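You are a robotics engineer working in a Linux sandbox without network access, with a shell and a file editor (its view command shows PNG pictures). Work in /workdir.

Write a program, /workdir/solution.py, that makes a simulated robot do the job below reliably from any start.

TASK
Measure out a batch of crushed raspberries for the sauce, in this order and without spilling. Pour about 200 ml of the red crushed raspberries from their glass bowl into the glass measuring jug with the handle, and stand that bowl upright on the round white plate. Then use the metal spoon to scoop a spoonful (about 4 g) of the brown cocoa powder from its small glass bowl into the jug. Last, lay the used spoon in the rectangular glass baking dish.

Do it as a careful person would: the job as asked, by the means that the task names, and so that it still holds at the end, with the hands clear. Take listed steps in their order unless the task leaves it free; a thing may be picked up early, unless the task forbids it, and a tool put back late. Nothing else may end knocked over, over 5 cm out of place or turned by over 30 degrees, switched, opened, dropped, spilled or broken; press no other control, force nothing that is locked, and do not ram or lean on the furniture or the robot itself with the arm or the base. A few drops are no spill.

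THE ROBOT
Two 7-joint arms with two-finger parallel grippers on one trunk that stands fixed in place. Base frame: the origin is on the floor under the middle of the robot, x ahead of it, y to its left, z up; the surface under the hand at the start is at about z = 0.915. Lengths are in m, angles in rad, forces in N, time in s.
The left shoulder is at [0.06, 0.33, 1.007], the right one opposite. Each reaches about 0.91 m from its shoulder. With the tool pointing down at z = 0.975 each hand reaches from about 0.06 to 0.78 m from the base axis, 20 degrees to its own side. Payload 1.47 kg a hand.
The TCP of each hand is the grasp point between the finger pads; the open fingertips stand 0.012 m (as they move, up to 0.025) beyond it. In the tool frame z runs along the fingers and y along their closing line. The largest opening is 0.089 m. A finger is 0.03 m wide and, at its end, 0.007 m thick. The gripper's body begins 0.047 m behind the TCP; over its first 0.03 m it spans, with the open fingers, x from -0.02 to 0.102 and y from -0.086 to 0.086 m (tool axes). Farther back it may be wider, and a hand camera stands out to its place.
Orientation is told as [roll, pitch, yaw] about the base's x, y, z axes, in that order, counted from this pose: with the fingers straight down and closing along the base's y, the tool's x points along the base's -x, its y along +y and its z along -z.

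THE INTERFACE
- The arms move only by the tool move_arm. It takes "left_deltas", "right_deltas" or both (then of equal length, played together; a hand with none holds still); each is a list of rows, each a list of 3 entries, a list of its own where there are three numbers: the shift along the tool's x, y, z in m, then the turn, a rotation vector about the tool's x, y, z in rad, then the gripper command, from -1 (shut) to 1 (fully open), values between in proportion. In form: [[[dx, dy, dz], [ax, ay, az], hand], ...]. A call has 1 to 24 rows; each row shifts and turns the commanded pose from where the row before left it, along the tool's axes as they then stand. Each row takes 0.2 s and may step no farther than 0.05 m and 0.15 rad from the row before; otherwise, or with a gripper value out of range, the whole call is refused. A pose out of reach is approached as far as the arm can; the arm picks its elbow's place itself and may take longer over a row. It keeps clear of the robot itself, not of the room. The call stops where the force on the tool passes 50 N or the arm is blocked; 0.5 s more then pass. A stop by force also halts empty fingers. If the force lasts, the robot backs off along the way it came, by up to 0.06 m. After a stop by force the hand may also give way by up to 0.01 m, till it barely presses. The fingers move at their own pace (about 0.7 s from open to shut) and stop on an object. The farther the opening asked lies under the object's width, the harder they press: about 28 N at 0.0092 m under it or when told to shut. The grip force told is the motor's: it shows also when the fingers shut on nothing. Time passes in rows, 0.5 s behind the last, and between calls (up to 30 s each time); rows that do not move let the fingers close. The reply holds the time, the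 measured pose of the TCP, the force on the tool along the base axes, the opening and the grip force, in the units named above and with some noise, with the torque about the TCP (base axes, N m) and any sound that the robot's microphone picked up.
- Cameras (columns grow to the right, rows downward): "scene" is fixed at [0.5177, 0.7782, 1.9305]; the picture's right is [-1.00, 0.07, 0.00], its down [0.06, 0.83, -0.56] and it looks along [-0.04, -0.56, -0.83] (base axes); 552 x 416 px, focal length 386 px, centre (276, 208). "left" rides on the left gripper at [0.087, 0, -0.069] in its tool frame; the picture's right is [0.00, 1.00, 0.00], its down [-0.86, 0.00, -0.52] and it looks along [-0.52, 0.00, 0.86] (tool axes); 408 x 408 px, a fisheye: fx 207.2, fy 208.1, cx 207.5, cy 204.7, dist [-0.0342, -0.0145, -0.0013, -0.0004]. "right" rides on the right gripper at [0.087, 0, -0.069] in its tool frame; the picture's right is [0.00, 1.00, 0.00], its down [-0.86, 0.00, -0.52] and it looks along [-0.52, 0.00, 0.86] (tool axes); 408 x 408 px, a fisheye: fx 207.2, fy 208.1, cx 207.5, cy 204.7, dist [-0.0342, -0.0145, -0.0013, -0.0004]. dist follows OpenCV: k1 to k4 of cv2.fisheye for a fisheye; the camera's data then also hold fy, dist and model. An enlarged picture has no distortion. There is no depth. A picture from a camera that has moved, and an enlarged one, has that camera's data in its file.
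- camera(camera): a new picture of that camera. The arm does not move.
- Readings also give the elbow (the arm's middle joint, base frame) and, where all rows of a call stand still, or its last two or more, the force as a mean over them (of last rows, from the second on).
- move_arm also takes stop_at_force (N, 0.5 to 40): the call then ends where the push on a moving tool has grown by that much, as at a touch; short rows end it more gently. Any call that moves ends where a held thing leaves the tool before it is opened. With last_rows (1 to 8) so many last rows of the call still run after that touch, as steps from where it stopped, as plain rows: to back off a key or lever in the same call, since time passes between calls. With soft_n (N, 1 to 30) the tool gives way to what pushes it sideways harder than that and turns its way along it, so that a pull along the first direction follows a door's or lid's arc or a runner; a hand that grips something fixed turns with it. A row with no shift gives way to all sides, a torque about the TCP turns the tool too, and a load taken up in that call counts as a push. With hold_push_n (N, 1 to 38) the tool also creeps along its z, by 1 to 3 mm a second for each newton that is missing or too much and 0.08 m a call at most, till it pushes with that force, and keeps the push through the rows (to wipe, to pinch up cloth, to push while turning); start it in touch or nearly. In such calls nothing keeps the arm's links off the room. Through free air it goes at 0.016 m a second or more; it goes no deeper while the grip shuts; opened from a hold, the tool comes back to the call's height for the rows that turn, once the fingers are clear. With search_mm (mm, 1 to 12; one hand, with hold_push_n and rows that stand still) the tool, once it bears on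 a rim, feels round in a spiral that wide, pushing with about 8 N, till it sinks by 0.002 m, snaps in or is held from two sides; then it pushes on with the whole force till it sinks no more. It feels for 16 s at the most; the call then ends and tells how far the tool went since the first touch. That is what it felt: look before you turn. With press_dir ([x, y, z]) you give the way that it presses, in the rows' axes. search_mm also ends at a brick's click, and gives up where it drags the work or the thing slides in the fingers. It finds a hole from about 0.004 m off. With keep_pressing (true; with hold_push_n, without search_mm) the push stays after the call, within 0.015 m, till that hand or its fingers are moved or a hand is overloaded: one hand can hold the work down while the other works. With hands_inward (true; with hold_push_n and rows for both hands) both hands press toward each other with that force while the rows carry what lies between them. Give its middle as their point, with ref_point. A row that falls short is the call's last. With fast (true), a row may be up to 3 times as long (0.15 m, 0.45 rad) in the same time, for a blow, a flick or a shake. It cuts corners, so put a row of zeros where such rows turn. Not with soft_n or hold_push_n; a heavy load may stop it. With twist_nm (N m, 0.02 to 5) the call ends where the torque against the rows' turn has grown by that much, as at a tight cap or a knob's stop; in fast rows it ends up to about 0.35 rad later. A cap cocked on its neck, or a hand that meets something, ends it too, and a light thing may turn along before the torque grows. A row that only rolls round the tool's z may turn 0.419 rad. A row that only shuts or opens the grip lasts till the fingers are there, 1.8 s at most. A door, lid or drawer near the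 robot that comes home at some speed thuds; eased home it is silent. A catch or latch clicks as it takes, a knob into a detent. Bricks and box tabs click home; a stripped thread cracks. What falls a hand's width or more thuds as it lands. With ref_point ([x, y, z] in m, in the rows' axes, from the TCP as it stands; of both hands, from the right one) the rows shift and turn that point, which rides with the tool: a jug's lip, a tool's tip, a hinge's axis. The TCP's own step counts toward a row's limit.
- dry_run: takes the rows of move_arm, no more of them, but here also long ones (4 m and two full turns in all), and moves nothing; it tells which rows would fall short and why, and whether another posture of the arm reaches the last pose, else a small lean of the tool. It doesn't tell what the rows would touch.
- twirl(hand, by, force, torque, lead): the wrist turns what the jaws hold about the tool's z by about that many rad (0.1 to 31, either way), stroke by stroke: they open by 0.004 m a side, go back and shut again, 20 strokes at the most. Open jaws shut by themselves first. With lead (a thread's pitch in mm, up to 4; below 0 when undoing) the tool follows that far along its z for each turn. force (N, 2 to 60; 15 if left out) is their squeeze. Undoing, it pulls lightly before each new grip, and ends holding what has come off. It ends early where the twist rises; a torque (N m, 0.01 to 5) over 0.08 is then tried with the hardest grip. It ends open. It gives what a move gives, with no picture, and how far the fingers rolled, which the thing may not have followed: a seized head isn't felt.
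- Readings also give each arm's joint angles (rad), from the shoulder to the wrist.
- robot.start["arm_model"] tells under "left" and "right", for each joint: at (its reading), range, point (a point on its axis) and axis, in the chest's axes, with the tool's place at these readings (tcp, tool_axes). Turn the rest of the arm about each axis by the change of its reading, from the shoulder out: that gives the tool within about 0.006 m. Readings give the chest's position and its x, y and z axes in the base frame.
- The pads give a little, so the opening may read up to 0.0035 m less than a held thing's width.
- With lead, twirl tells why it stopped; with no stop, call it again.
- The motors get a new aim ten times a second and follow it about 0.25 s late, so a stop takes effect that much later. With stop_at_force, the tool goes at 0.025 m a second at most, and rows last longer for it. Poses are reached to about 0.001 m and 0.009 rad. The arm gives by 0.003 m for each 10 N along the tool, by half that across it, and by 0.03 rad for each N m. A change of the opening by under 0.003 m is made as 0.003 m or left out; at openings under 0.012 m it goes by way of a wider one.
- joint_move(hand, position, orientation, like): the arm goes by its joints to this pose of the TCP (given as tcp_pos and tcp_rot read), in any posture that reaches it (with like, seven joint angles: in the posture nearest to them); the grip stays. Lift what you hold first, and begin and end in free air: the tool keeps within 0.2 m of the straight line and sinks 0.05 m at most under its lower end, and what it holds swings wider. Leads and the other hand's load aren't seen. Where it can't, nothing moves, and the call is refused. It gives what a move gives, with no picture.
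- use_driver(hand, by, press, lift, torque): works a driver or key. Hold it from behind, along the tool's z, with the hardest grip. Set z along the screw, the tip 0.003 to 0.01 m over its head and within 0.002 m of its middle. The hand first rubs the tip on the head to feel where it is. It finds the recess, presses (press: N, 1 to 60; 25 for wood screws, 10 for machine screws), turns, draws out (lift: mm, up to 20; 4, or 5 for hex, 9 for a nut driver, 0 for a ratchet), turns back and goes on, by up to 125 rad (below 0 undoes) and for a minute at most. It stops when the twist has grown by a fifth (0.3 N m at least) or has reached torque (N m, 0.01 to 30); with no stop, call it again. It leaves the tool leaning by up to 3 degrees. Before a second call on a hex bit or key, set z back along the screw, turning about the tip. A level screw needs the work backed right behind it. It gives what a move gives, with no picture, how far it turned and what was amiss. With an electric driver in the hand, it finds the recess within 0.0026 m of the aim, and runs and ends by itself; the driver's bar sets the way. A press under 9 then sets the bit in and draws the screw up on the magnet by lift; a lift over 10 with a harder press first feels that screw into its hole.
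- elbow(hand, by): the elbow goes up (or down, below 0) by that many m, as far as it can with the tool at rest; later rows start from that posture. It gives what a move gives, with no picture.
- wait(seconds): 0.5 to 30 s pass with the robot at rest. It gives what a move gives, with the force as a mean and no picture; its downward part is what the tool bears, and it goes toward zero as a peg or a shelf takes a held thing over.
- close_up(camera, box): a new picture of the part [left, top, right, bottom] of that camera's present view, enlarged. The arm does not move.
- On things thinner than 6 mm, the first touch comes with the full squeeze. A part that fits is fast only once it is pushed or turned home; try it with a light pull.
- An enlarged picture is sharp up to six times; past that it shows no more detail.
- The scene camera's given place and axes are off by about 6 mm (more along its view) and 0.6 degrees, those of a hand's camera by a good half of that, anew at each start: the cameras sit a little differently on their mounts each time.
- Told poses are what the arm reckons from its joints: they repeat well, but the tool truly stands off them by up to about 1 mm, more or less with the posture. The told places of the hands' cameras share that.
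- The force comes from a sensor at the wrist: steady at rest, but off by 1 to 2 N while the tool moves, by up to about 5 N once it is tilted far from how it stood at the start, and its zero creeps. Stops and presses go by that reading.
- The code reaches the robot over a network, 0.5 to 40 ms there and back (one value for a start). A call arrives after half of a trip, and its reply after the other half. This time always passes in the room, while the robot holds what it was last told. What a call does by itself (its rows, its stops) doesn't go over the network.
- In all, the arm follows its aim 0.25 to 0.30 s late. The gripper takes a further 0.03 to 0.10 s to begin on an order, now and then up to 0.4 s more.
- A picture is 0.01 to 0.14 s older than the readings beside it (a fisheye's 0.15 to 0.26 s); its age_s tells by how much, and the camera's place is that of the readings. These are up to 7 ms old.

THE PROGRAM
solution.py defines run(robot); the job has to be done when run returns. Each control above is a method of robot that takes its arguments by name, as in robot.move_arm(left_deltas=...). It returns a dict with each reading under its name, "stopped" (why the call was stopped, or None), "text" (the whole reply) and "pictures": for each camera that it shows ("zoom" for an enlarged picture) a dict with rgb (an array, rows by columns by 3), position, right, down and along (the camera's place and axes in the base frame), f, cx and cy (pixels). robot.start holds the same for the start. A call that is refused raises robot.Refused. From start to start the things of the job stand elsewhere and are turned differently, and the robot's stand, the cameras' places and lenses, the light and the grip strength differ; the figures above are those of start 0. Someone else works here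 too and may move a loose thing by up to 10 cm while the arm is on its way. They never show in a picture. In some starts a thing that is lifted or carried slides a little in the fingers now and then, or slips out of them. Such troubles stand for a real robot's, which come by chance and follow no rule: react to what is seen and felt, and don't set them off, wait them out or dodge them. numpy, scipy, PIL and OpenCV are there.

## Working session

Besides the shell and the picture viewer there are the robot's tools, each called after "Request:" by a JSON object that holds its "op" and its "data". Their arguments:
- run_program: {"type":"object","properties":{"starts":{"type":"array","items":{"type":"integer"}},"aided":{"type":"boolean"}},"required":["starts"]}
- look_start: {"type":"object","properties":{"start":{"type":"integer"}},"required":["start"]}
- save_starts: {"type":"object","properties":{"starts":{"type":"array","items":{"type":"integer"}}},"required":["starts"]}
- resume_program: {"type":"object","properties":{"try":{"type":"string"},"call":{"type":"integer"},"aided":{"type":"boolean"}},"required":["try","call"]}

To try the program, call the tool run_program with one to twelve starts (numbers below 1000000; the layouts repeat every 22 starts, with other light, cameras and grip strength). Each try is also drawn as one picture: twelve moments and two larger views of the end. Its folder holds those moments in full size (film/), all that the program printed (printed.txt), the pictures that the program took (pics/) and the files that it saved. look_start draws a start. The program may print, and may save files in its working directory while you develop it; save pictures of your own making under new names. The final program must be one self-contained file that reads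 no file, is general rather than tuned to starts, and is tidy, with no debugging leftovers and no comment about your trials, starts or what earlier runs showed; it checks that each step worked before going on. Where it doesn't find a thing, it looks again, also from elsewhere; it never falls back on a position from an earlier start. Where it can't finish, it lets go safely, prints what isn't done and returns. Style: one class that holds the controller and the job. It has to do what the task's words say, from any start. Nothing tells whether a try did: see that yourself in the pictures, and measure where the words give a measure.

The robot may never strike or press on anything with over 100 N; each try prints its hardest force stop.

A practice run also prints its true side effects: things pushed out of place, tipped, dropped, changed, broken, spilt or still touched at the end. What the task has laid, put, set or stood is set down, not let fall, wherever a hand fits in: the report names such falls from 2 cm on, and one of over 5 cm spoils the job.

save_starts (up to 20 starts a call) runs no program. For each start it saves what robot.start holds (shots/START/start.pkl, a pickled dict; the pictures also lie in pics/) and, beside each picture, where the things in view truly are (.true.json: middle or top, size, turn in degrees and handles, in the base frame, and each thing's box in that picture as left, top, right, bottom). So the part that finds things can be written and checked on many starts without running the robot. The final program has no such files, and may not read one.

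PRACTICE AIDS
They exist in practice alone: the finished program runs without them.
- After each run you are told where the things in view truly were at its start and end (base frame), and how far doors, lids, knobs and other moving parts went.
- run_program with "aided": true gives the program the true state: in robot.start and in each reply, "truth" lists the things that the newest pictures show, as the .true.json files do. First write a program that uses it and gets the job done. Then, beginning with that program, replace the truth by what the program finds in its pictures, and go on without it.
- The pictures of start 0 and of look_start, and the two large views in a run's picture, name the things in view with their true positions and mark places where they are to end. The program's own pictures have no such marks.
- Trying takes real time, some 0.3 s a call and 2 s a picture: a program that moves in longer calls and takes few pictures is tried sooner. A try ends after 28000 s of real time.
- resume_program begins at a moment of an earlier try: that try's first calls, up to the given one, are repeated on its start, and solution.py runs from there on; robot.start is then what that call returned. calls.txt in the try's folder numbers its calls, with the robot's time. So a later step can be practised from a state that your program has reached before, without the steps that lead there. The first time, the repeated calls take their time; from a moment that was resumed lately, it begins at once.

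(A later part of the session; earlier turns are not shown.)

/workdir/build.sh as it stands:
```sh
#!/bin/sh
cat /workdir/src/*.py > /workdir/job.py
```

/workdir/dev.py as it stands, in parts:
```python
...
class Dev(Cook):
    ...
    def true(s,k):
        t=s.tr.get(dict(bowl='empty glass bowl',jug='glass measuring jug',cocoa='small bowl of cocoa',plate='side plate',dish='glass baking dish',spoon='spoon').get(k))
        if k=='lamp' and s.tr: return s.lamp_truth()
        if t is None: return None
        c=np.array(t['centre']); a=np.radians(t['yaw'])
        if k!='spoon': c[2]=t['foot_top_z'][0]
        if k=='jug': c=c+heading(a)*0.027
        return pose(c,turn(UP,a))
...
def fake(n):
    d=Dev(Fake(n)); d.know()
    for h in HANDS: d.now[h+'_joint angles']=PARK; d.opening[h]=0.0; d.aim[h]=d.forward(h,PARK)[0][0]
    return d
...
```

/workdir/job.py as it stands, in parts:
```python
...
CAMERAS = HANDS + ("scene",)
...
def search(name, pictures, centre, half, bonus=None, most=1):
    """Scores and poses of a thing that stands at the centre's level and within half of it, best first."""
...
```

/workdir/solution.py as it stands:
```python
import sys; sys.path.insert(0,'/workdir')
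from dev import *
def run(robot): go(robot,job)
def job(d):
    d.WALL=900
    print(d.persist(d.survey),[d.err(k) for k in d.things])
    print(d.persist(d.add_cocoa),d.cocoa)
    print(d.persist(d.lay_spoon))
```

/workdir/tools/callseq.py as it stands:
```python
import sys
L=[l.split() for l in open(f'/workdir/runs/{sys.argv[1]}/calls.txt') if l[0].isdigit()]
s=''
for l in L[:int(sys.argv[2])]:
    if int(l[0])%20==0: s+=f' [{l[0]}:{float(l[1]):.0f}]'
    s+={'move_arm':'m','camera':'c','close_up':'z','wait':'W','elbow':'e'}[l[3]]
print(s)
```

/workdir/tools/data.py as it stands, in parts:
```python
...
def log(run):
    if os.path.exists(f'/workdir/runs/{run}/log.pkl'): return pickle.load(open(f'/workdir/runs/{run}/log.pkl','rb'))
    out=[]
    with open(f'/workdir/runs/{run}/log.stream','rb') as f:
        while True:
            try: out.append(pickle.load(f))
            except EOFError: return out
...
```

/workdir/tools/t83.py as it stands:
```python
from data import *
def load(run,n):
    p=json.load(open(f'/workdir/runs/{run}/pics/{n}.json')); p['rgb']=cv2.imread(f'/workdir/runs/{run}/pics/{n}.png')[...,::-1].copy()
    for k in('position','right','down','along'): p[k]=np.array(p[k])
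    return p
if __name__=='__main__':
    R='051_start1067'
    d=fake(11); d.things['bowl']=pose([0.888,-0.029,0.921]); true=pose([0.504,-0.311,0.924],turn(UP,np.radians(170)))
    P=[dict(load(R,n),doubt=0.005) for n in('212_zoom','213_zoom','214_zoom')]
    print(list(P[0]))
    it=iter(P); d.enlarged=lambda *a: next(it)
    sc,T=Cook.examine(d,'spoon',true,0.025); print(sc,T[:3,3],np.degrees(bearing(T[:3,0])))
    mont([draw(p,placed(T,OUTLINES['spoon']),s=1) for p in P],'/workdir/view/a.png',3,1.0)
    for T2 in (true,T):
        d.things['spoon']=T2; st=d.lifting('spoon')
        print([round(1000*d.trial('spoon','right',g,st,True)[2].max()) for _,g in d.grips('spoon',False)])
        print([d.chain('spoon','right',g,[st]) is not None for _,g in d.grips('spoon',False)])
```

Request:
{"op": "run_program", "data": {"starts": [1104,1111,1107], "aided": true}}

```text
start 1104: the program ran to its end; ended at 185 s after 152 calls; force stops 0; side effects: none; picture: runs/058_start1104/film.png
truly, at the start (base frame, m): empty glass bowl middle [0.458, 0.311, 0.955], turned -84.0 degrees; glass measuring jug middle [0.38, 0.073, 0.972], turned 90.0 degrees; side plate middle [0.757, 0.259, 0.925], turned -55.0 degrees; spoon middle [0.348, -0.242, 0.924], turned 165.0 degrees; small bowl of cocoa middle [0.55, 0.07, 0.94], turned 180.0 degrees; glass baking dish middle [0.45, 0.55, 0.941], turned 180.0 degrees
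truly, at the end (base frame, m): empty glass bowl middle [0.458, 0.311, 0.955], turned -84.0 degrees; glass measuring jug middle [0.38, 0.073, 0.972], turned 90.0 degrees; side plate middle [0.757, 0.259, 0.925], turned -55.0 degrees; spoon middle [0.448, 0.549, 0.929], turned -14.0 degrees; small bowl of cocoa middle [0.55, 0.07, 0.94], turned 180.0 degrees; glass baking dish middle [0.45, 0.55, 0.941], turned 180.0 degrees
truly, parts that move: work lamp button slides from 0 (shut) to 2 (open) mm: -0 at the start, -0 to -0 on the way, -0 at the end
None ['bowl:[1, -4, 0]', 'cocoa:[1, -1, 0]', 'plate:[2, 1, 0]', 'jug:[1, 0, 0]y-0', 'lamp:[-1, 0, 0]y-0', 'spoon:[0, 7, 0]y5', 'dish:[-23, 34, 0]y-1']
None 4.379301225000001
None

start 1111: the program ran to its end; ended at 248 s after 182 calls; force stops 0; side effects: none; picture: runs/058_start1111/film.png
truly, at the start (base frame, m): empty glass bowl middle [0.582, 0.059, 0.955], turned -106.0 degrees; glass measuring jug middle [0.53, -0.177, 0.972], turned 90.0 degrees; side plate middle [0.905, -0.021, 0.925], turned 143.0 degrees; spoon middle [0.591, -0.357, 0.924], turned 173.0 degrees; small bowl of cocoa middle [0.689, -0.204, 0.94], turned -73.0 degrees; glass baking dish middle [0.588, 0.409, 0.941], turned 97.0 degrees
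truly, at the end (base frame, m): empty glass bowl middle [0.582, 0.059, 0.955], turned -106.0 degrees; glass measuring jug middle [0.53, -0.177, 0.972], turned 90.0 degrees; side plate middle [0.905, -0.021, 0.925], turned 143.0 degrees; spoon middle [0.598, 0.328, 0.929], turned 38.0 degrees; small bowl of cocoa middle [0.689, -0.204, 0.94], turned -73.0 degrees; glass baking dish middle [0.588, 0.409, 0.941], turned 97.0 degrees
truly, parts that move: work lamp button slides from 0 (shut) to 2 (open) mm: -0 at the start, -0 to -0 on the way, -0 at the end; bowl drawer slides from 0 (shut) to 390 (open) mm: 0 at the start, 0 to 0 on the way, 0 at the end; baking drawer slides from 0 (shut) to 390 (open) mm: 0 at the start, 0 to 0 on the way, 0 at the end
None ['bowl:[0, -2, 0]', 'cocoa:[1, -3, 0]', 'plate:[2, -4, 0]', 'jug:[2, -3, 0]y0', 'lamp:[8, -9, 0]y8', 'dish:[3, -3, 0]y-1', 'spoon:[7, 2, 0]y-4']
None 4.4026376562500005
None

start 1107: the program ran to its end; ended at 208 s after 141 calls; force stops 0; side effects: none; picture: runs/058_start1107/film.png
truly, at the start (base frame, m): empty glass bowl middle [0.418, 0.068, 0.955], turned -175.0 degrees; glass measuring jug middle [0.523, -0.235, 0.972], turned -18.0 degrees; side plate middle [0.875, 0.025, 0.925], turned -174.0 degrees; spoon middle [0.459, -0.475, 0.924], turned 141.0 degrees; small bowl of cocoa middle [0.672, -0.068, 0.94], turned 180.0 degrees; glass baking dish middle [0.55, 0.3, 0.941], turned 180.0 degrees
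truly, at the end (base frame, m): empty glass bowl middle [0.418, 0.068, 0.955], turned -175.0 degrees; glass measuring jug middle [0.523, -0.235, 0.972], turned -18.0 degrees; side plate middle [0.875, 0.025, 0.925], turned -174.0 degrees; spoon middle [0.549, 0.3, 0.929], turned 30.0 degrees; small bowl of cocoa middle [0.665, -0.066, 0.94], turned -178.0 degrees; glass baking dish middle [0.55, 0.3, 0.941], turned 180.0 degrees
truly, parts that move: work lamp button slides from 0 (shut) to 2 (open) mm: -0 at the start, -0 to -0 on the way, -0 at the end; baking drawer slides from 0 (shut) to 390 (open) mm: 0 at the start, 0 to 0 on the way, 0 at the end
None ['bowl:[0, 1, 0]', 'cocoa:[1, 1, 0]', 'plate:[-1, 2, 0]', 'jug:[1, 0, 0]y-0', 'lamp:[-1, -15, 0]y-0', 'dish:[0, -1, 0]y1', 'spoon:[9, 6, 0]y3']
None 4.7911001
None
```

```bash
cd /workdir; cp job.py solution.py; grep -n dish runs/058_start1104/debug.txt | head -20; cd tools; cat > t94.py <<'E'
from t83 import *
L=[e for e in log('058_start1104') if e['tag']=='ex_dish']
d=fake(4); true=d.things.pop('dish')
G=[];g=[]
for e in L:
    if e['kind'] not in('zoom',e['cam']): continue
    p=dict(e['pic']); p['doubt']=0.011 if e['cam']=='scene' else 0.005; p['opening']=0 if e['cam']!='scene' else None
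    if g and CAMERAS.index(e['cam'])<=CAMERAS.index(g[-1][0]): G.append(g); g=[]
    g.append((e['cam'],p))
G.append(g)
ims=[]
for g in G[:6]:
    P=[p for _,p in g]; c=true[:3,3]+[-0.02,0.03,0]
    F=search('dish',P,c,0.07,None,3)
    print([k for k,_ in g],[(round(float(s),2),(1000*(T-true)[:2,3]).round().tolist()) for s,T in F],'true',search('dish',P,true[:3,3],0.009)[0][0])
E
python t94.py
```

```text
7:[38]   examine dish 0.035 0.76 dish:[-26, 41, 0]y0 shift 5.0
8:[38]   examine dish 0.035 0.36 dish:[450, 74, 0]y-89 shift 9.0
9:[38]   examine dish 0.035 0.35 dish:[451, -657, 0]y89 shift 13.0
10:[38]   examine dish 0.035 0.24 dish:[450, -744, 0]y-90 shift 7.0
12:[60]   examine dish 0.035 0.73 dish:[-23, 34, 0]y-1 shift 3.0
13:[60]   examine dish 0.035 0.54 dish:[455, -633, 0]y-90 shift 12.0
14:[74] bowl:[1, -4, 0] cocoa:[1, -1, 0] plate:[2, 1, 0] jug:[1, 0, 0]y-0 lamp:[-1, 0, 0]y-0 spoon:[0, 7, 0]y5 dish:[-23, 34, 0]y-1
16:[74]   examine dish 0.12 1.08 dish:[0, -6, 0]y1 shift 46.0
55:[168] bring dish
57:[172]   confirm dish False dish:[0, -6, 0]y1
58:[172]   examine dish 0.12 1.05 dish:[0, -2, 0]y1 shift 4.0
['left', 'right', 'scene'] [(0.63, [-26.0, 36.0]), (0.61, [-5.0, -12.0]), (0.28, [-50.0, -36.0])] true 0.5217832326889038
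['left', 'right'] [(0.18, [-2.0, -12.0]), (0.13, [43.0, 39.0]), (0.06, [-2.0, 63.0])] true 0.12225596606731415
['left', 'right', 'scene'] [(0.08, [-26.0, 30.0]), (0.07, [22.0, 96.0]), (0.06, [-26.0, -21.0])] true 0.0635373517870903
['left', 'right'] [(0.0, [-89.0, -39.0]), (0.0, [-38.0, -39.0]), (0.0, [13.0, -39.0])] true 0.0
['left', 'scene'] [(0.58, [-23.0, 33.0]), (0.28, [1.0, -12.0]), (0.26, [25.0, 48.0])] true 0.28236275911331177
['left', 'right', 'scene'] [(0.08, [-26.0, 30.0]), (0.07, [22.0, 96.0]), (0.06, [-2.0, -15.0])] true 0.0673871785402298
```

```bash
cd /workdir; ./build.sh; cp job.py solution.py; cp job.py old/solution_059.py; rm -rf old/src_059; cp -r src old/src_059; python -c "import ast,sys; ast.parse(open('solution.py').read()); print('ok')"; grep -nE "open\(|import sys|truth" solution.py
```

```text
ok
```

Request:
{"op": "run_program", "data": {"starts": [1112,1113,1114,1115,1116,1117,1118,1119,1120,1121,1122,1123]}}

```text
start 1112: the program ran to its end; ended at 220 s after 160 calls; force stops 0; side effects: none; picture: runs/059_start1112/film.png
truly, at the start (base frame, m): empty glass bowl middle [0.452, 0.086, 0.955], turned 137.0 degrees; glass measuring jug middle [0.417, -0.16, 0.972], turned 6.0 degrees; side plate middle [0.755, 0.05, 0.925], turned -109.0 degrees; spoon middle [0.552, -0.463, 0.924], turned 75.0 degrees; small bowl of cocoa middle [0.605, -0.216, 0.94], turned 95.0 degrees; glass baking dish middle [0.55, 0.402, 0.941], turned 0.0 degrees
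truly, at the end (base frame, m): empty glass bowl middle [0.756, 0.053, 0.961], turned -163.0 degrees; glass measuring jug middle [0.417, -0.16, 0.972], turned 6.0 degrees; side plate middle [0.755, 0.05, 0.925], turned -109.0 degrees; spoon middle [0.502, 0.401, 0.929], turned 60.0 degrees; small bowl of cocoa middle [0.603, -0.219, 0.94], turned 98.0 degrees; glass baking dish middle [0.55, 0.402, 0.941], turned 0.0 degrees
truly, parts that move: bowl drawer slides from 0 (shut) to 390 (open) mm: 0 at the start, 0 to 0 on the way, 0 at the end; work lamp button slides from 0 (shut) to 2 (open) mm: -0 at the start, -0 to -0 on the way, -0 at the end
Done: the jug holds about 199 ml of raspberries and 3.5 g of cocoa.

start 1113: the program ran to its end; ended at 261 s after 186 calls; force stops 0; side effects: none; picture: runs/059_start1113/film.png
truly, at the start (base frame, m): empty glass bowl middle [0.542, 0.082, 0.955], turned 162.0 degrees; glass measuring jug middle [0.487, -0.135, 0.972], turned -179.0 degrees; side plate middle [0.77, 0.09, 0.925], turned 90.0 degrees; spoon middle [0.519, -0.318, 0.924], turned -173.0 degrees; small bowl of cocoa middle [0.68, -0.161, 0.94], turned 30.0 degrees; glass baking dish middle [0.594, 0.373, 0.941], turned -165.0 degrees
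truly, at the end (base frame, m): empty glass bowl middle [0.769, 0.091, 0.961], turned -150.0 degrees; glass measuring jug middle [0.487, -0.135, 0.972], turned -179.0 degrees; side plate middle [0.77, 0.09, 0.925], turned 90.0 degrees; spoon middle [0.545, 0.359, 0.929], turned 60.0 degrees; small bowl of cocoa middle [0.678, -0.162, 0.94], turned 33.0 degrees; glass baking dish middle [0.594, 0.373, 0.941], turned -165.0 degrees
truly, parts that move: bowl drawer slides from 0 (shut) to 390 (open) mm: 0 at the start, 0 to 0 on the way, 0 at the end; baking drawer slides from 0 (shut) to 390 (open) mm: 0 at the start, 0 to 0 on the way, 0 at the end; work lamp button slides from 0 (shut) to 2 (open) mm: -0 at the start, -0 to -0 on the way, -0 at the end
Done: the jug holds about 196 ml of raspberries and 3.7 g of cocoa.

start 1114: the program ran to its end; ended at 416 s after 292 calls; force stops 0; side effects: spilled 10 ml or g; something was spilt; picture: runs/059_start1114/film.png
truly, at the start (base frame, m): empty glass bowl middle [0.55, 0.1, 0.955], turned 90.0 degrees; glass measuring jug middle [0.53, -0.127, 0.972], turned 90.0 degrees; side plate middle [0.873, 0.065, 0.925], turned 106.0 degrees; spoon middle [0.466, -0.412, 0.924], turned 85.0 degrees; small bowl of cocoa middle [0.671, -0.116, 0.94], turned 87.0 degrees; glass baking dish middle [0.603, 0.37, 0.941], turned -7.0 degrees
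truly, at the end (base frame, m): empty glass bowl middle [0.859, 0.068, 0.961], turned -20.0 degrees; glass measuring jug middle [0.53, -0.127, 0.972], turned 90.0 degrees; side plate middle [0.873, 0.065, 0.925], turned 106.0 degrees; spoon middle [0.603, 0.371, 0.929], turned -8.0 degrees; small bowl of cocoa middle [0.671, -0.118, 0.94], turned 86.0 degrees; glass baking dish middle [0.603, 0.37, 0.941], turned -7.0 degrees
truly, parts that move: work lamp button slides from 0 (shut) to 2 (open) mm: -0 at the start, -0 to -0 on the way, -0 at the end; bowl drawer slides from 0 (shut) to 390 (open) mm: 0 at the start, 0 to 0 on the way, 0 at the end; baking drawer slides from 0 (shut) to 390 (open) mm: 0 at the start, 0 to 0 on the way, 0 at the end
Done: the jug holds about 205 ml of raspberries and 4.0 g of cocoa.

start 1115: the program ran to its end; ended at 238 s after 174 calls; force stops 0; side effects: none; picture: runs/059_start1115/film.png
truly, at the start (base frame, m): empty glass bowl middle [0.45, 0.15, 0.955], turned 90.0 degrees; glass measuring jug middle [0.43, -0.077, 0.972], turned 90.0 degrees; side plate middle [0.798, 0.103, 0.925], turned 3.0 degrees; spoon middle [0.48, -0.379, 0.924], turned 108.0 degrees; small bowl of cocoa middle [0.587, -0.072, 0.94], turned -148.0 degrees; glass baking dish middle [0.636, 0.408, 0.941], turned -4.0 degrees
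truly, at the end (base frame, m): empty glass bowl middle [0.799, 0.102, 0.961], turned 153.0 degrees; glass measuring jug middle [0.43, -0.077, 0.972], turned 90.0 degrees; side plate middle [0.798, 0.103, 0.925], turned 3.0 degrees; spoon middle [0.633, 0.412, 0.929], turned -19.0 degrees; small bowl of cocoa middle [0.587, -0.072, 0.94], turned -147.0 degrees; glass baking dish middle [0.636, 0.408, 0.941], turned -4.0 degrees
truly, parts that move: work lamp button slides from 0 (shut) to 2 (open) mm: -0 at the start, -0 to -0 on the way, -0 at the end
Done: the jug holds about 201 ml of raspberries and 3.7 g of cocoa.

start 1116: the program ran to its end; ended at 297 s after 208 calls; force stops 0; side effects: none; picture: runs/059_start1116/film.png
truly, at the start (base frame, m): empty glass bowl middle [0.689, 0.143, 0.955], turned -171.0 degrees; glass measuring jug middle [0.48, -0.204, 0.972], turned 95.0 degrees; side plate middle [0.914, 0.146, 0.925], turned 1.0 degrees; spoon middle [0.544, -0.44, 0.924], turned -88.0 degrees; small bowl of cocoa middle [0.505, 0.016, 0.94], turned 153.0 degrees; glass baking dish middle [0.586, 0.447, 0.941], turned -4.0 degrees
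truly, at the end (base frame, m): empty glass bowl middle [0.896, 0.149, 0.961], turned 169.0 degrees; glass measuring jug middle [0.48, -0.204, 0.972], turned 95.0 degrees; side plate middle [0.914, 0.146, 0.925], turned 1.0 degrees; spoon middle [0.583, 0.443, 0.929], turned -3.0 degrees; small bowl of cocoa middle [0.505, 0.016, 0.94], turned 153.0 degrees; glass baking dish middle [0.586, 0.447, 0.941], turned -4.0 degrees
truly, parts that move: bowl drawer slides from 0 (shut) to 390 (open) mm: 0 at the start, 0 to 0 on the way, 0 at the end; work lamp button slides from 0 (shut) to 2 (open) mm: -0 at the start, -0 to -0 on the way, -0 at the end; baking drawer slides from 0 (shut) to 390 (open) mm: 0 at the start, 0 to 0 on the way, 0 at the end
Done: the jug holds about 203 ml of raspberries and 3.8 g of cocoa.

start 1117: the program ran to its end; ended at 306 s after 214 calls; force stops 0; side effects: none; picture: runs/059_start1117/film.png
truly, at the start (base frame, m): empty glass bowl middle [0.554, 0.027, 0.955], turned 85.0 degrees; glass measuring jug middle [0.48, -0.227, 0.972], turned 90.0 degrees; side plate middle [0.858, -0.052, 0.925], turned 76.0 degrees; spoon middle [0.464, -0.396, 0.924], turned -161.0 degrees; small bowl of cocoa middle [0.65, -0.23, 0.94], turned -180.0 degrees; glass baking dish middle [0.643, 0.298, 0.941], turned -173.0 degrees
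truly, at the end (base frame, m): empty glass bowl middle [0.836, -0.058, 0.961], turned 105.0 degrees; glass measuring jug middle [0.48, -0.227, 0.972], turned 90.0 degrees; side plate middle [0.858, -0.052, 0.925], turned 76.0 degrees; spoon middle [0.594, 0.286, 0.929], turned 52.0 degrees; small bowl of cocoa middle [0.651, -0.23, 0.94], turned 178.0 degrees; glass baking dish middle [0.643, 0.298, 0.941], turned -173.0 degrees
truly, parts that move: bowl drawer slides from 0 (shut) to 390 (open) mm: 0 at the start, 0 to 0 on the way, 0 at the end; work lamp button slides from 0 (shut) to 2 (open) mm: -0 at the start, -0 to -0 on the way, -0 at the end; baking drawer slides from 0 (shut) to 390 (open) mm: 0 at the start, 0 to 0 on the way, 0 at the end
Done: the jug holds about 204 ml of raspberries and 2.9 g of cocoa.

start 1118: the program ran to its end; ended at 226 s after 162 calls; force stops 0; side effects: none; picture: runs/059_start1118/film.png
truly, at the start (base frame, m): empty glass bowl middle [0.418, 0.084, 0.955], turned 106.0 degrees; glass measuring jug middle [0.437, -0.145, 0.972], turned 3.0 degrees; side plate middle [0.85, 0.092, 0.925], turned 18.0 degrees; spoon middle [0.517, -0.422, 0.924], turned -78.0 degrees; small bowl of cocoa middle [0.636, -0.165, 0.94], turned 84.0 degrees; glass baking dish middle [0.453, 0.462, 0.941], turned 106.0 degrees
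truly, at the end (base frame, m): empty glass bowl middle [0.846, 0.091, 0.961], turned 64.0 degrees; glass measuring jug middle [0.437, -0.145, 0.972], turned 3.0 degrees; side plate middle [0.85, 0.092, 0.925], turned 18.0 degrees; spoon middle [0.468, 0.413, 0.929], turned 63.0 degrees; small bowl of cocoa middle [0.636, -0.165, 0.94], turned 84.0 degrees; glass baking dish middle [0.453, 0.462, 0.941], turned 106.0 degrees
truly, parts that move: bowl drawer slides from 0 (shut) to 390 (open) mm: 0 at the start, 0 to 0 on the way, 0 at the end; work lamp button slides from 0 (shut) to 2 (open) mm: -0 at the start, -0 to -0 on the way, -0 at the end
Done: the jug holds about 201 ml of raspberries and 4.8 g of cocoa.

start 1119: the program ran to its end; ended at 295 s after 212 calls; force stops 0; side effects: none; picture: runs/059_start1119/film.png
truly, at the start (base frame, m): empty glass bowl middle [0.61, 0.074, 0.955], turned 7.0 degrees; glass measuring jug middle [0.497, -0.133, 0.972], turned -9.0 degrees; side plate middle [0.897, 0.005, 0.925], turned 165.0 degrees; spoon middle [0.597, -0.384, 0.924], turned 22.0 degrees; small bowl of cocoa middle [0.7, -0.13, 0.94], turned -180.0 degrees; glass baking dish middle [0.618, 0.348, 0.941], turned -8.0 degrees
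truly, at the end (base frame, m): empty glass bowl middle [0.891, 0.003, 0.961], turned 46.0 degrees; glass measuring jug middle [0.497, -0.133, 0.972], turned -9.0 degrees; side plate middle [0.897, 0.005, 0.925], turned 165.0 degrees; spoon middle [0.541, 0.357, 0.929], turned 52.0 degrees; small bowl of cocoa middle [0.7, -0.13, 0.94], turned 180.0 degrees; glass baking dish middle [0.618, 0.348, 0.941], turned -8.0 degrees
truly, parts that move: bowl drawer slides from 0 (shut) to 390 (open) mm: 0 at the start, 0 to 0 on the way, 0 at the end; work lamp button slides from 0 (shut) to 2 (open) mm: -0 at the start, -0 to -0 on the way, -0 at the end; baking drawer slides from 0 (shut) to 390 (open) mm: 0 at the start, 0 to 0 on the way, 0 at the end
Done: the jug holds about 191 ml of raspberries and 4.9 g of cocoa.

start 1120: the program ran to its end; ended at 509 s after 369 calls; force stops 0; side effects: spilled 13 ml or g; something was spilt; picture: runs/059_start1120/film.png
truly, at the start (base frame, m): empty glass bowl middle [0.55, 0.05, 0.955], turned 90.0 degrees; glass measuring jug middle [0.459, -0.178, 0.972], turned 87.0 degrees; side plate middle [0.774, -0.011, 0.925], turned 174.0 degrees; spoon middle [0.644, -0.384, 0.924], turned -89.0 degrees; small bowl of cocoa middle [0.692, -0.194, 0.94], turned -2.0 degrees; glass baking dish middle [0.633, 0.328, 0.941], turned -172.0 degrees
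truly, at the end (base frame, m): empty glass bowl middle [0.775, -0.011, 0.961], turned 109.0 degrees; glass measuring jug middle [0.458, -0.182, 0.972], turned 83.0 degrees; side plate middle [0.774, -0.011, 0.925], turned 174.0 degrees; spoon middle [0.63, 0.305, 0.929], turned 7.0 degrees; small bowl of cocoa middle [0.692, -0.193, 0.94], turned -1.0 degrees; glass baking dish middle [0.633, 0.328, 0.941], turned -172.0 degrees
truly, parts that move: baking drawer slides from 0 (shut) to 390 (open) mm: 0 at the start, 0 to 0 on the way, 0 at the end; bowl drawer slides from 0 (shut) to 390 (open) mm: 0 at the start, 0 to 0 on the way, 0 at the end; work lamp button slides from 0 (shut) to 2 (open) mm: -0 at the start, -0 to -0 on the way, -0 at the end
Done: the jug holds about 193 ml of raspberries and 3.3 g of cocoa.

start 1121: the program ran to its end; ended at 0 s after 0 calls; force stops 0; side effects: glass dish was pushed out of place; glass dish is still touched; picture: runs/059_start1121/film.png
truly, at the start (base frame, m): empty glass bowl middle [0.488, 0.064, 0.955], turned 7.0 degrees; glass measuring jug middle [0.48, -0.177, 0.972], turned 90.0 degrees; side plate middle [0.862, 0.098, 0.925], turned -97.0 degrees; spoon middle [0.62, -0.535, 0.924], turned -82.0 degrees; small bowl of cocoa middle [0.629, -0.229, 0.94], turned -87.0 degrees; glass baking dish middle [0.395, 0.297, 1.07], turned 0.0 degrees
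truly, at the end (base frame, m): empty glass bowl middle [0.488, 0.064, 0.955], turned 7.0 degrees; glass measuring jug middle [0.48, -0.177, 0.972], turned 90.0 degrees; side plate middle [0.862, 0.098, 0.925], turned -97.0 degrees; spoon middle [0.62, -0.535, 0.924], turned -82.0 degrees; small bowl of cocoa middle [0.629, -0.229, 0.94], turned -87.0 degrees; glass baking dish middle [0.395, 0.297, 1.07], turned 0.0 degrees
Stopped: something hangs on the left hand and could fall. Not done: finding the things, pouring the raspberries, standing the bowl on the plate, adding the cocoa, laying the spoon in the dish.

start 1122: the program ran to its end; ended at 295 s after 215 calls; force stops 0; side effects: none; picture: runs/059_start1122/film.png
truly, at the start (base frame, m): empty glass bowl middle [0.483, 0.183, 0.955], turned 89.0 degrees; glass measuring jug middle [0.384, -0.058, 0.972], turned 85.0 degrees; side plate middle [0.758, 0.149, 0.925], turned 93.0 degrees; spoon middle [0.477, -0.284, 0.924], turned -81.0 degrees; small bowl of cocoa middle [0.631, -0.032, 0.94], turned -6.0 degrees; glass baking dish middle [0.478, 0.482, 0.941], turned -4.0 degrees
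truly, at the end (base frame, m): empty glass bowl middle [0.759, 0.148, 0.961], turned 133.0 degrees; glass measuring jug middle [0.384, -0.058, 0.972], turned 85.0 degrees; side plate middle [0.758, 0.149, 0.925], turned 93.0 degrees; spoon middle [0.48, 0.48, 0.929], turned -32.0 degrees; small bowl of cocoa middle [0.629, -0.03, 0.94], turned -10.0 degrees; glass baking dish middle [0.478, 0.482, 0.941], turned -4.0 degrees
truly, parts that move: bowl drawer slides from 0 (shut) to 390 (open) mm: 0 at the start, 0 to 0 on the way, 0 at the end; baking drawer slides from 0 (shut) to 390 (open) mm: 0 at the start, 0 to 0 on the way, 0 at the end; work lamp button slides from 0 (shut) to 2 (open) mm: -0 at the start, -0 to -0 on the way, -0 at the end
Done: the jug holds about 200 ml of raspberries and 4.1 g of cocoa.

start 1123: the program ran to its end; ended at 234 s after 174 calls; force stops 0; side effects: none; picture: runs/059_start1123/film.png
truly, at the start (base frame, m): empty glass bowl middle [0.507, 0.059, 0.955], turned 4.0 degrees; glass measuring jug middle [0.468, -0.173, 0.972], turned -1.0 degrees; side plate middle [0.883, 0.161, 0.925], turned -174.0 degrees; spoon middle [0.644, -0.429, 0.924], turned 126.0 degrees; small bowl of cocoa middle [0.675, -0.16, 0.94], turned -51.0 degrees; glass baking dish middle [0.543, 0.387, 0.941], turned -73.0 degrees
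truly, at the end (base frame, m): empty glass bowl middle [0.877, 0.163, 0.961], turned 50.0 degrees; glass measuring jug middle [0.468, -0.173, 0.972], turned -1.0 degrees; side plate middle [0.883, 0.161, 0.925], turned -174.0 degrees; spoon middle [0.561, 0.337, 0.929], turned 78.0 degrees; small bowl of cocoa middle [0.675, -0.16, 0.94], turned -52.0 degrees; glass baking dish middle [0.543, 0.387, 0.941], turned -73.0 degrees
truly, parts that move: baking drawer slides from 0 (shut) to 390 (open) mm: 0 at the start, 0 to 0 on the way, 0 at the end; work lamp button slides from 0 (shut) to 2 (open) mm: -0 at the start, -0 to -0 on the way, -0 at the end; bowl drawer slides from 0 (shut) to 390 (open) mm: 0 at the start, 0 to 0 on the way, 0 at the end
Done: the jug holds about 195 ml of raspberries and 3.6 g of cocoa.
```

```bash
cd /workdir; python tools/callseq.py 059_start1114 300; echo; python tools/callseq.py 059_start1120 400; ls runs/059_start1114/film runs/059_start1120/film | tr '\n' ' '
```

```text
mmemcmmemcmemememcm [20:35]ememcczzzzzzzzzzzzzz [40:44]zzzzzzzzcccmmmccmcmm [60:66]mmcmmzczccWcmmcmmmmm [80:94]cmmecccmmcmcmmmmWmme [100:131]memcmememcmemememcme [120:164]mememcczzzzzzcccmmcm [140:178]cmmmmcmmczczcmzczmmW [160:206]WWczzmWWWczzmcmmcmmm [180:241]mmcmmemecccmmcmcmmmm [200:272]cmmccmmmmmcmcccmmcmc [220:299]mmmmmzmczmmzzmmmmzzz [240:336]mmczzmmmzzzmmezmmmmm [260:368]cmmecccmemmcmcmmmmmz [280:402]mczzzmmmmmcme

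mmemcmmemcmemememcm [20:36]ememcczzzzzzzzzzzzzz [40:46]zzzzzzzzcccmmccmcmmm [60:72]mcmmczczccWcmmcmWmme [80:103]memcmememcmemememcme [100:135]mememcczzzzzzcccmmcm [120:152]cmmmmcmmczczcmzczmmW [140:180]WWczzmWWWczzmcmmcmmm [160:211]mmcmcccmmemcmcmmmmcm [180:246]emeccmmmmmcmmcccmmem [200:280]cmcmmmmmWmmmmmccczzz [220:309]mmmcmcmmmmmzmeczmmzz [240:342]mmmmzzzmmczzmmmzzzWz [260:374]mezmmmmmczczmmmemccc [280:406]mmcczzmcmmmmmWmmmmem [300:432]ememcmememcmemememcm [320:463]emememcczzzzzzzzzzzz [340:476]zzzcccmmcmcmmmmmzmcz [360:495]zzmmmmmcme
runs/059_start1114/film: 00_0s.png 01_27s.png 02_47s.png 03_71s.png 04_94s.png 05_114s.png 06_154s.png 07_182s.png 08_232s.png 09_286s.png 10_345s.png 11_416s.png  runs/059_start1120/film: 00_0s.png 01_22s.png 02_53s.png 03_78s.png 04_102s.png 05_142s.png 06_182s.png 07_256s.png 08_302s.png 09_375s.png 10_476s.png 11_509s.png 
```

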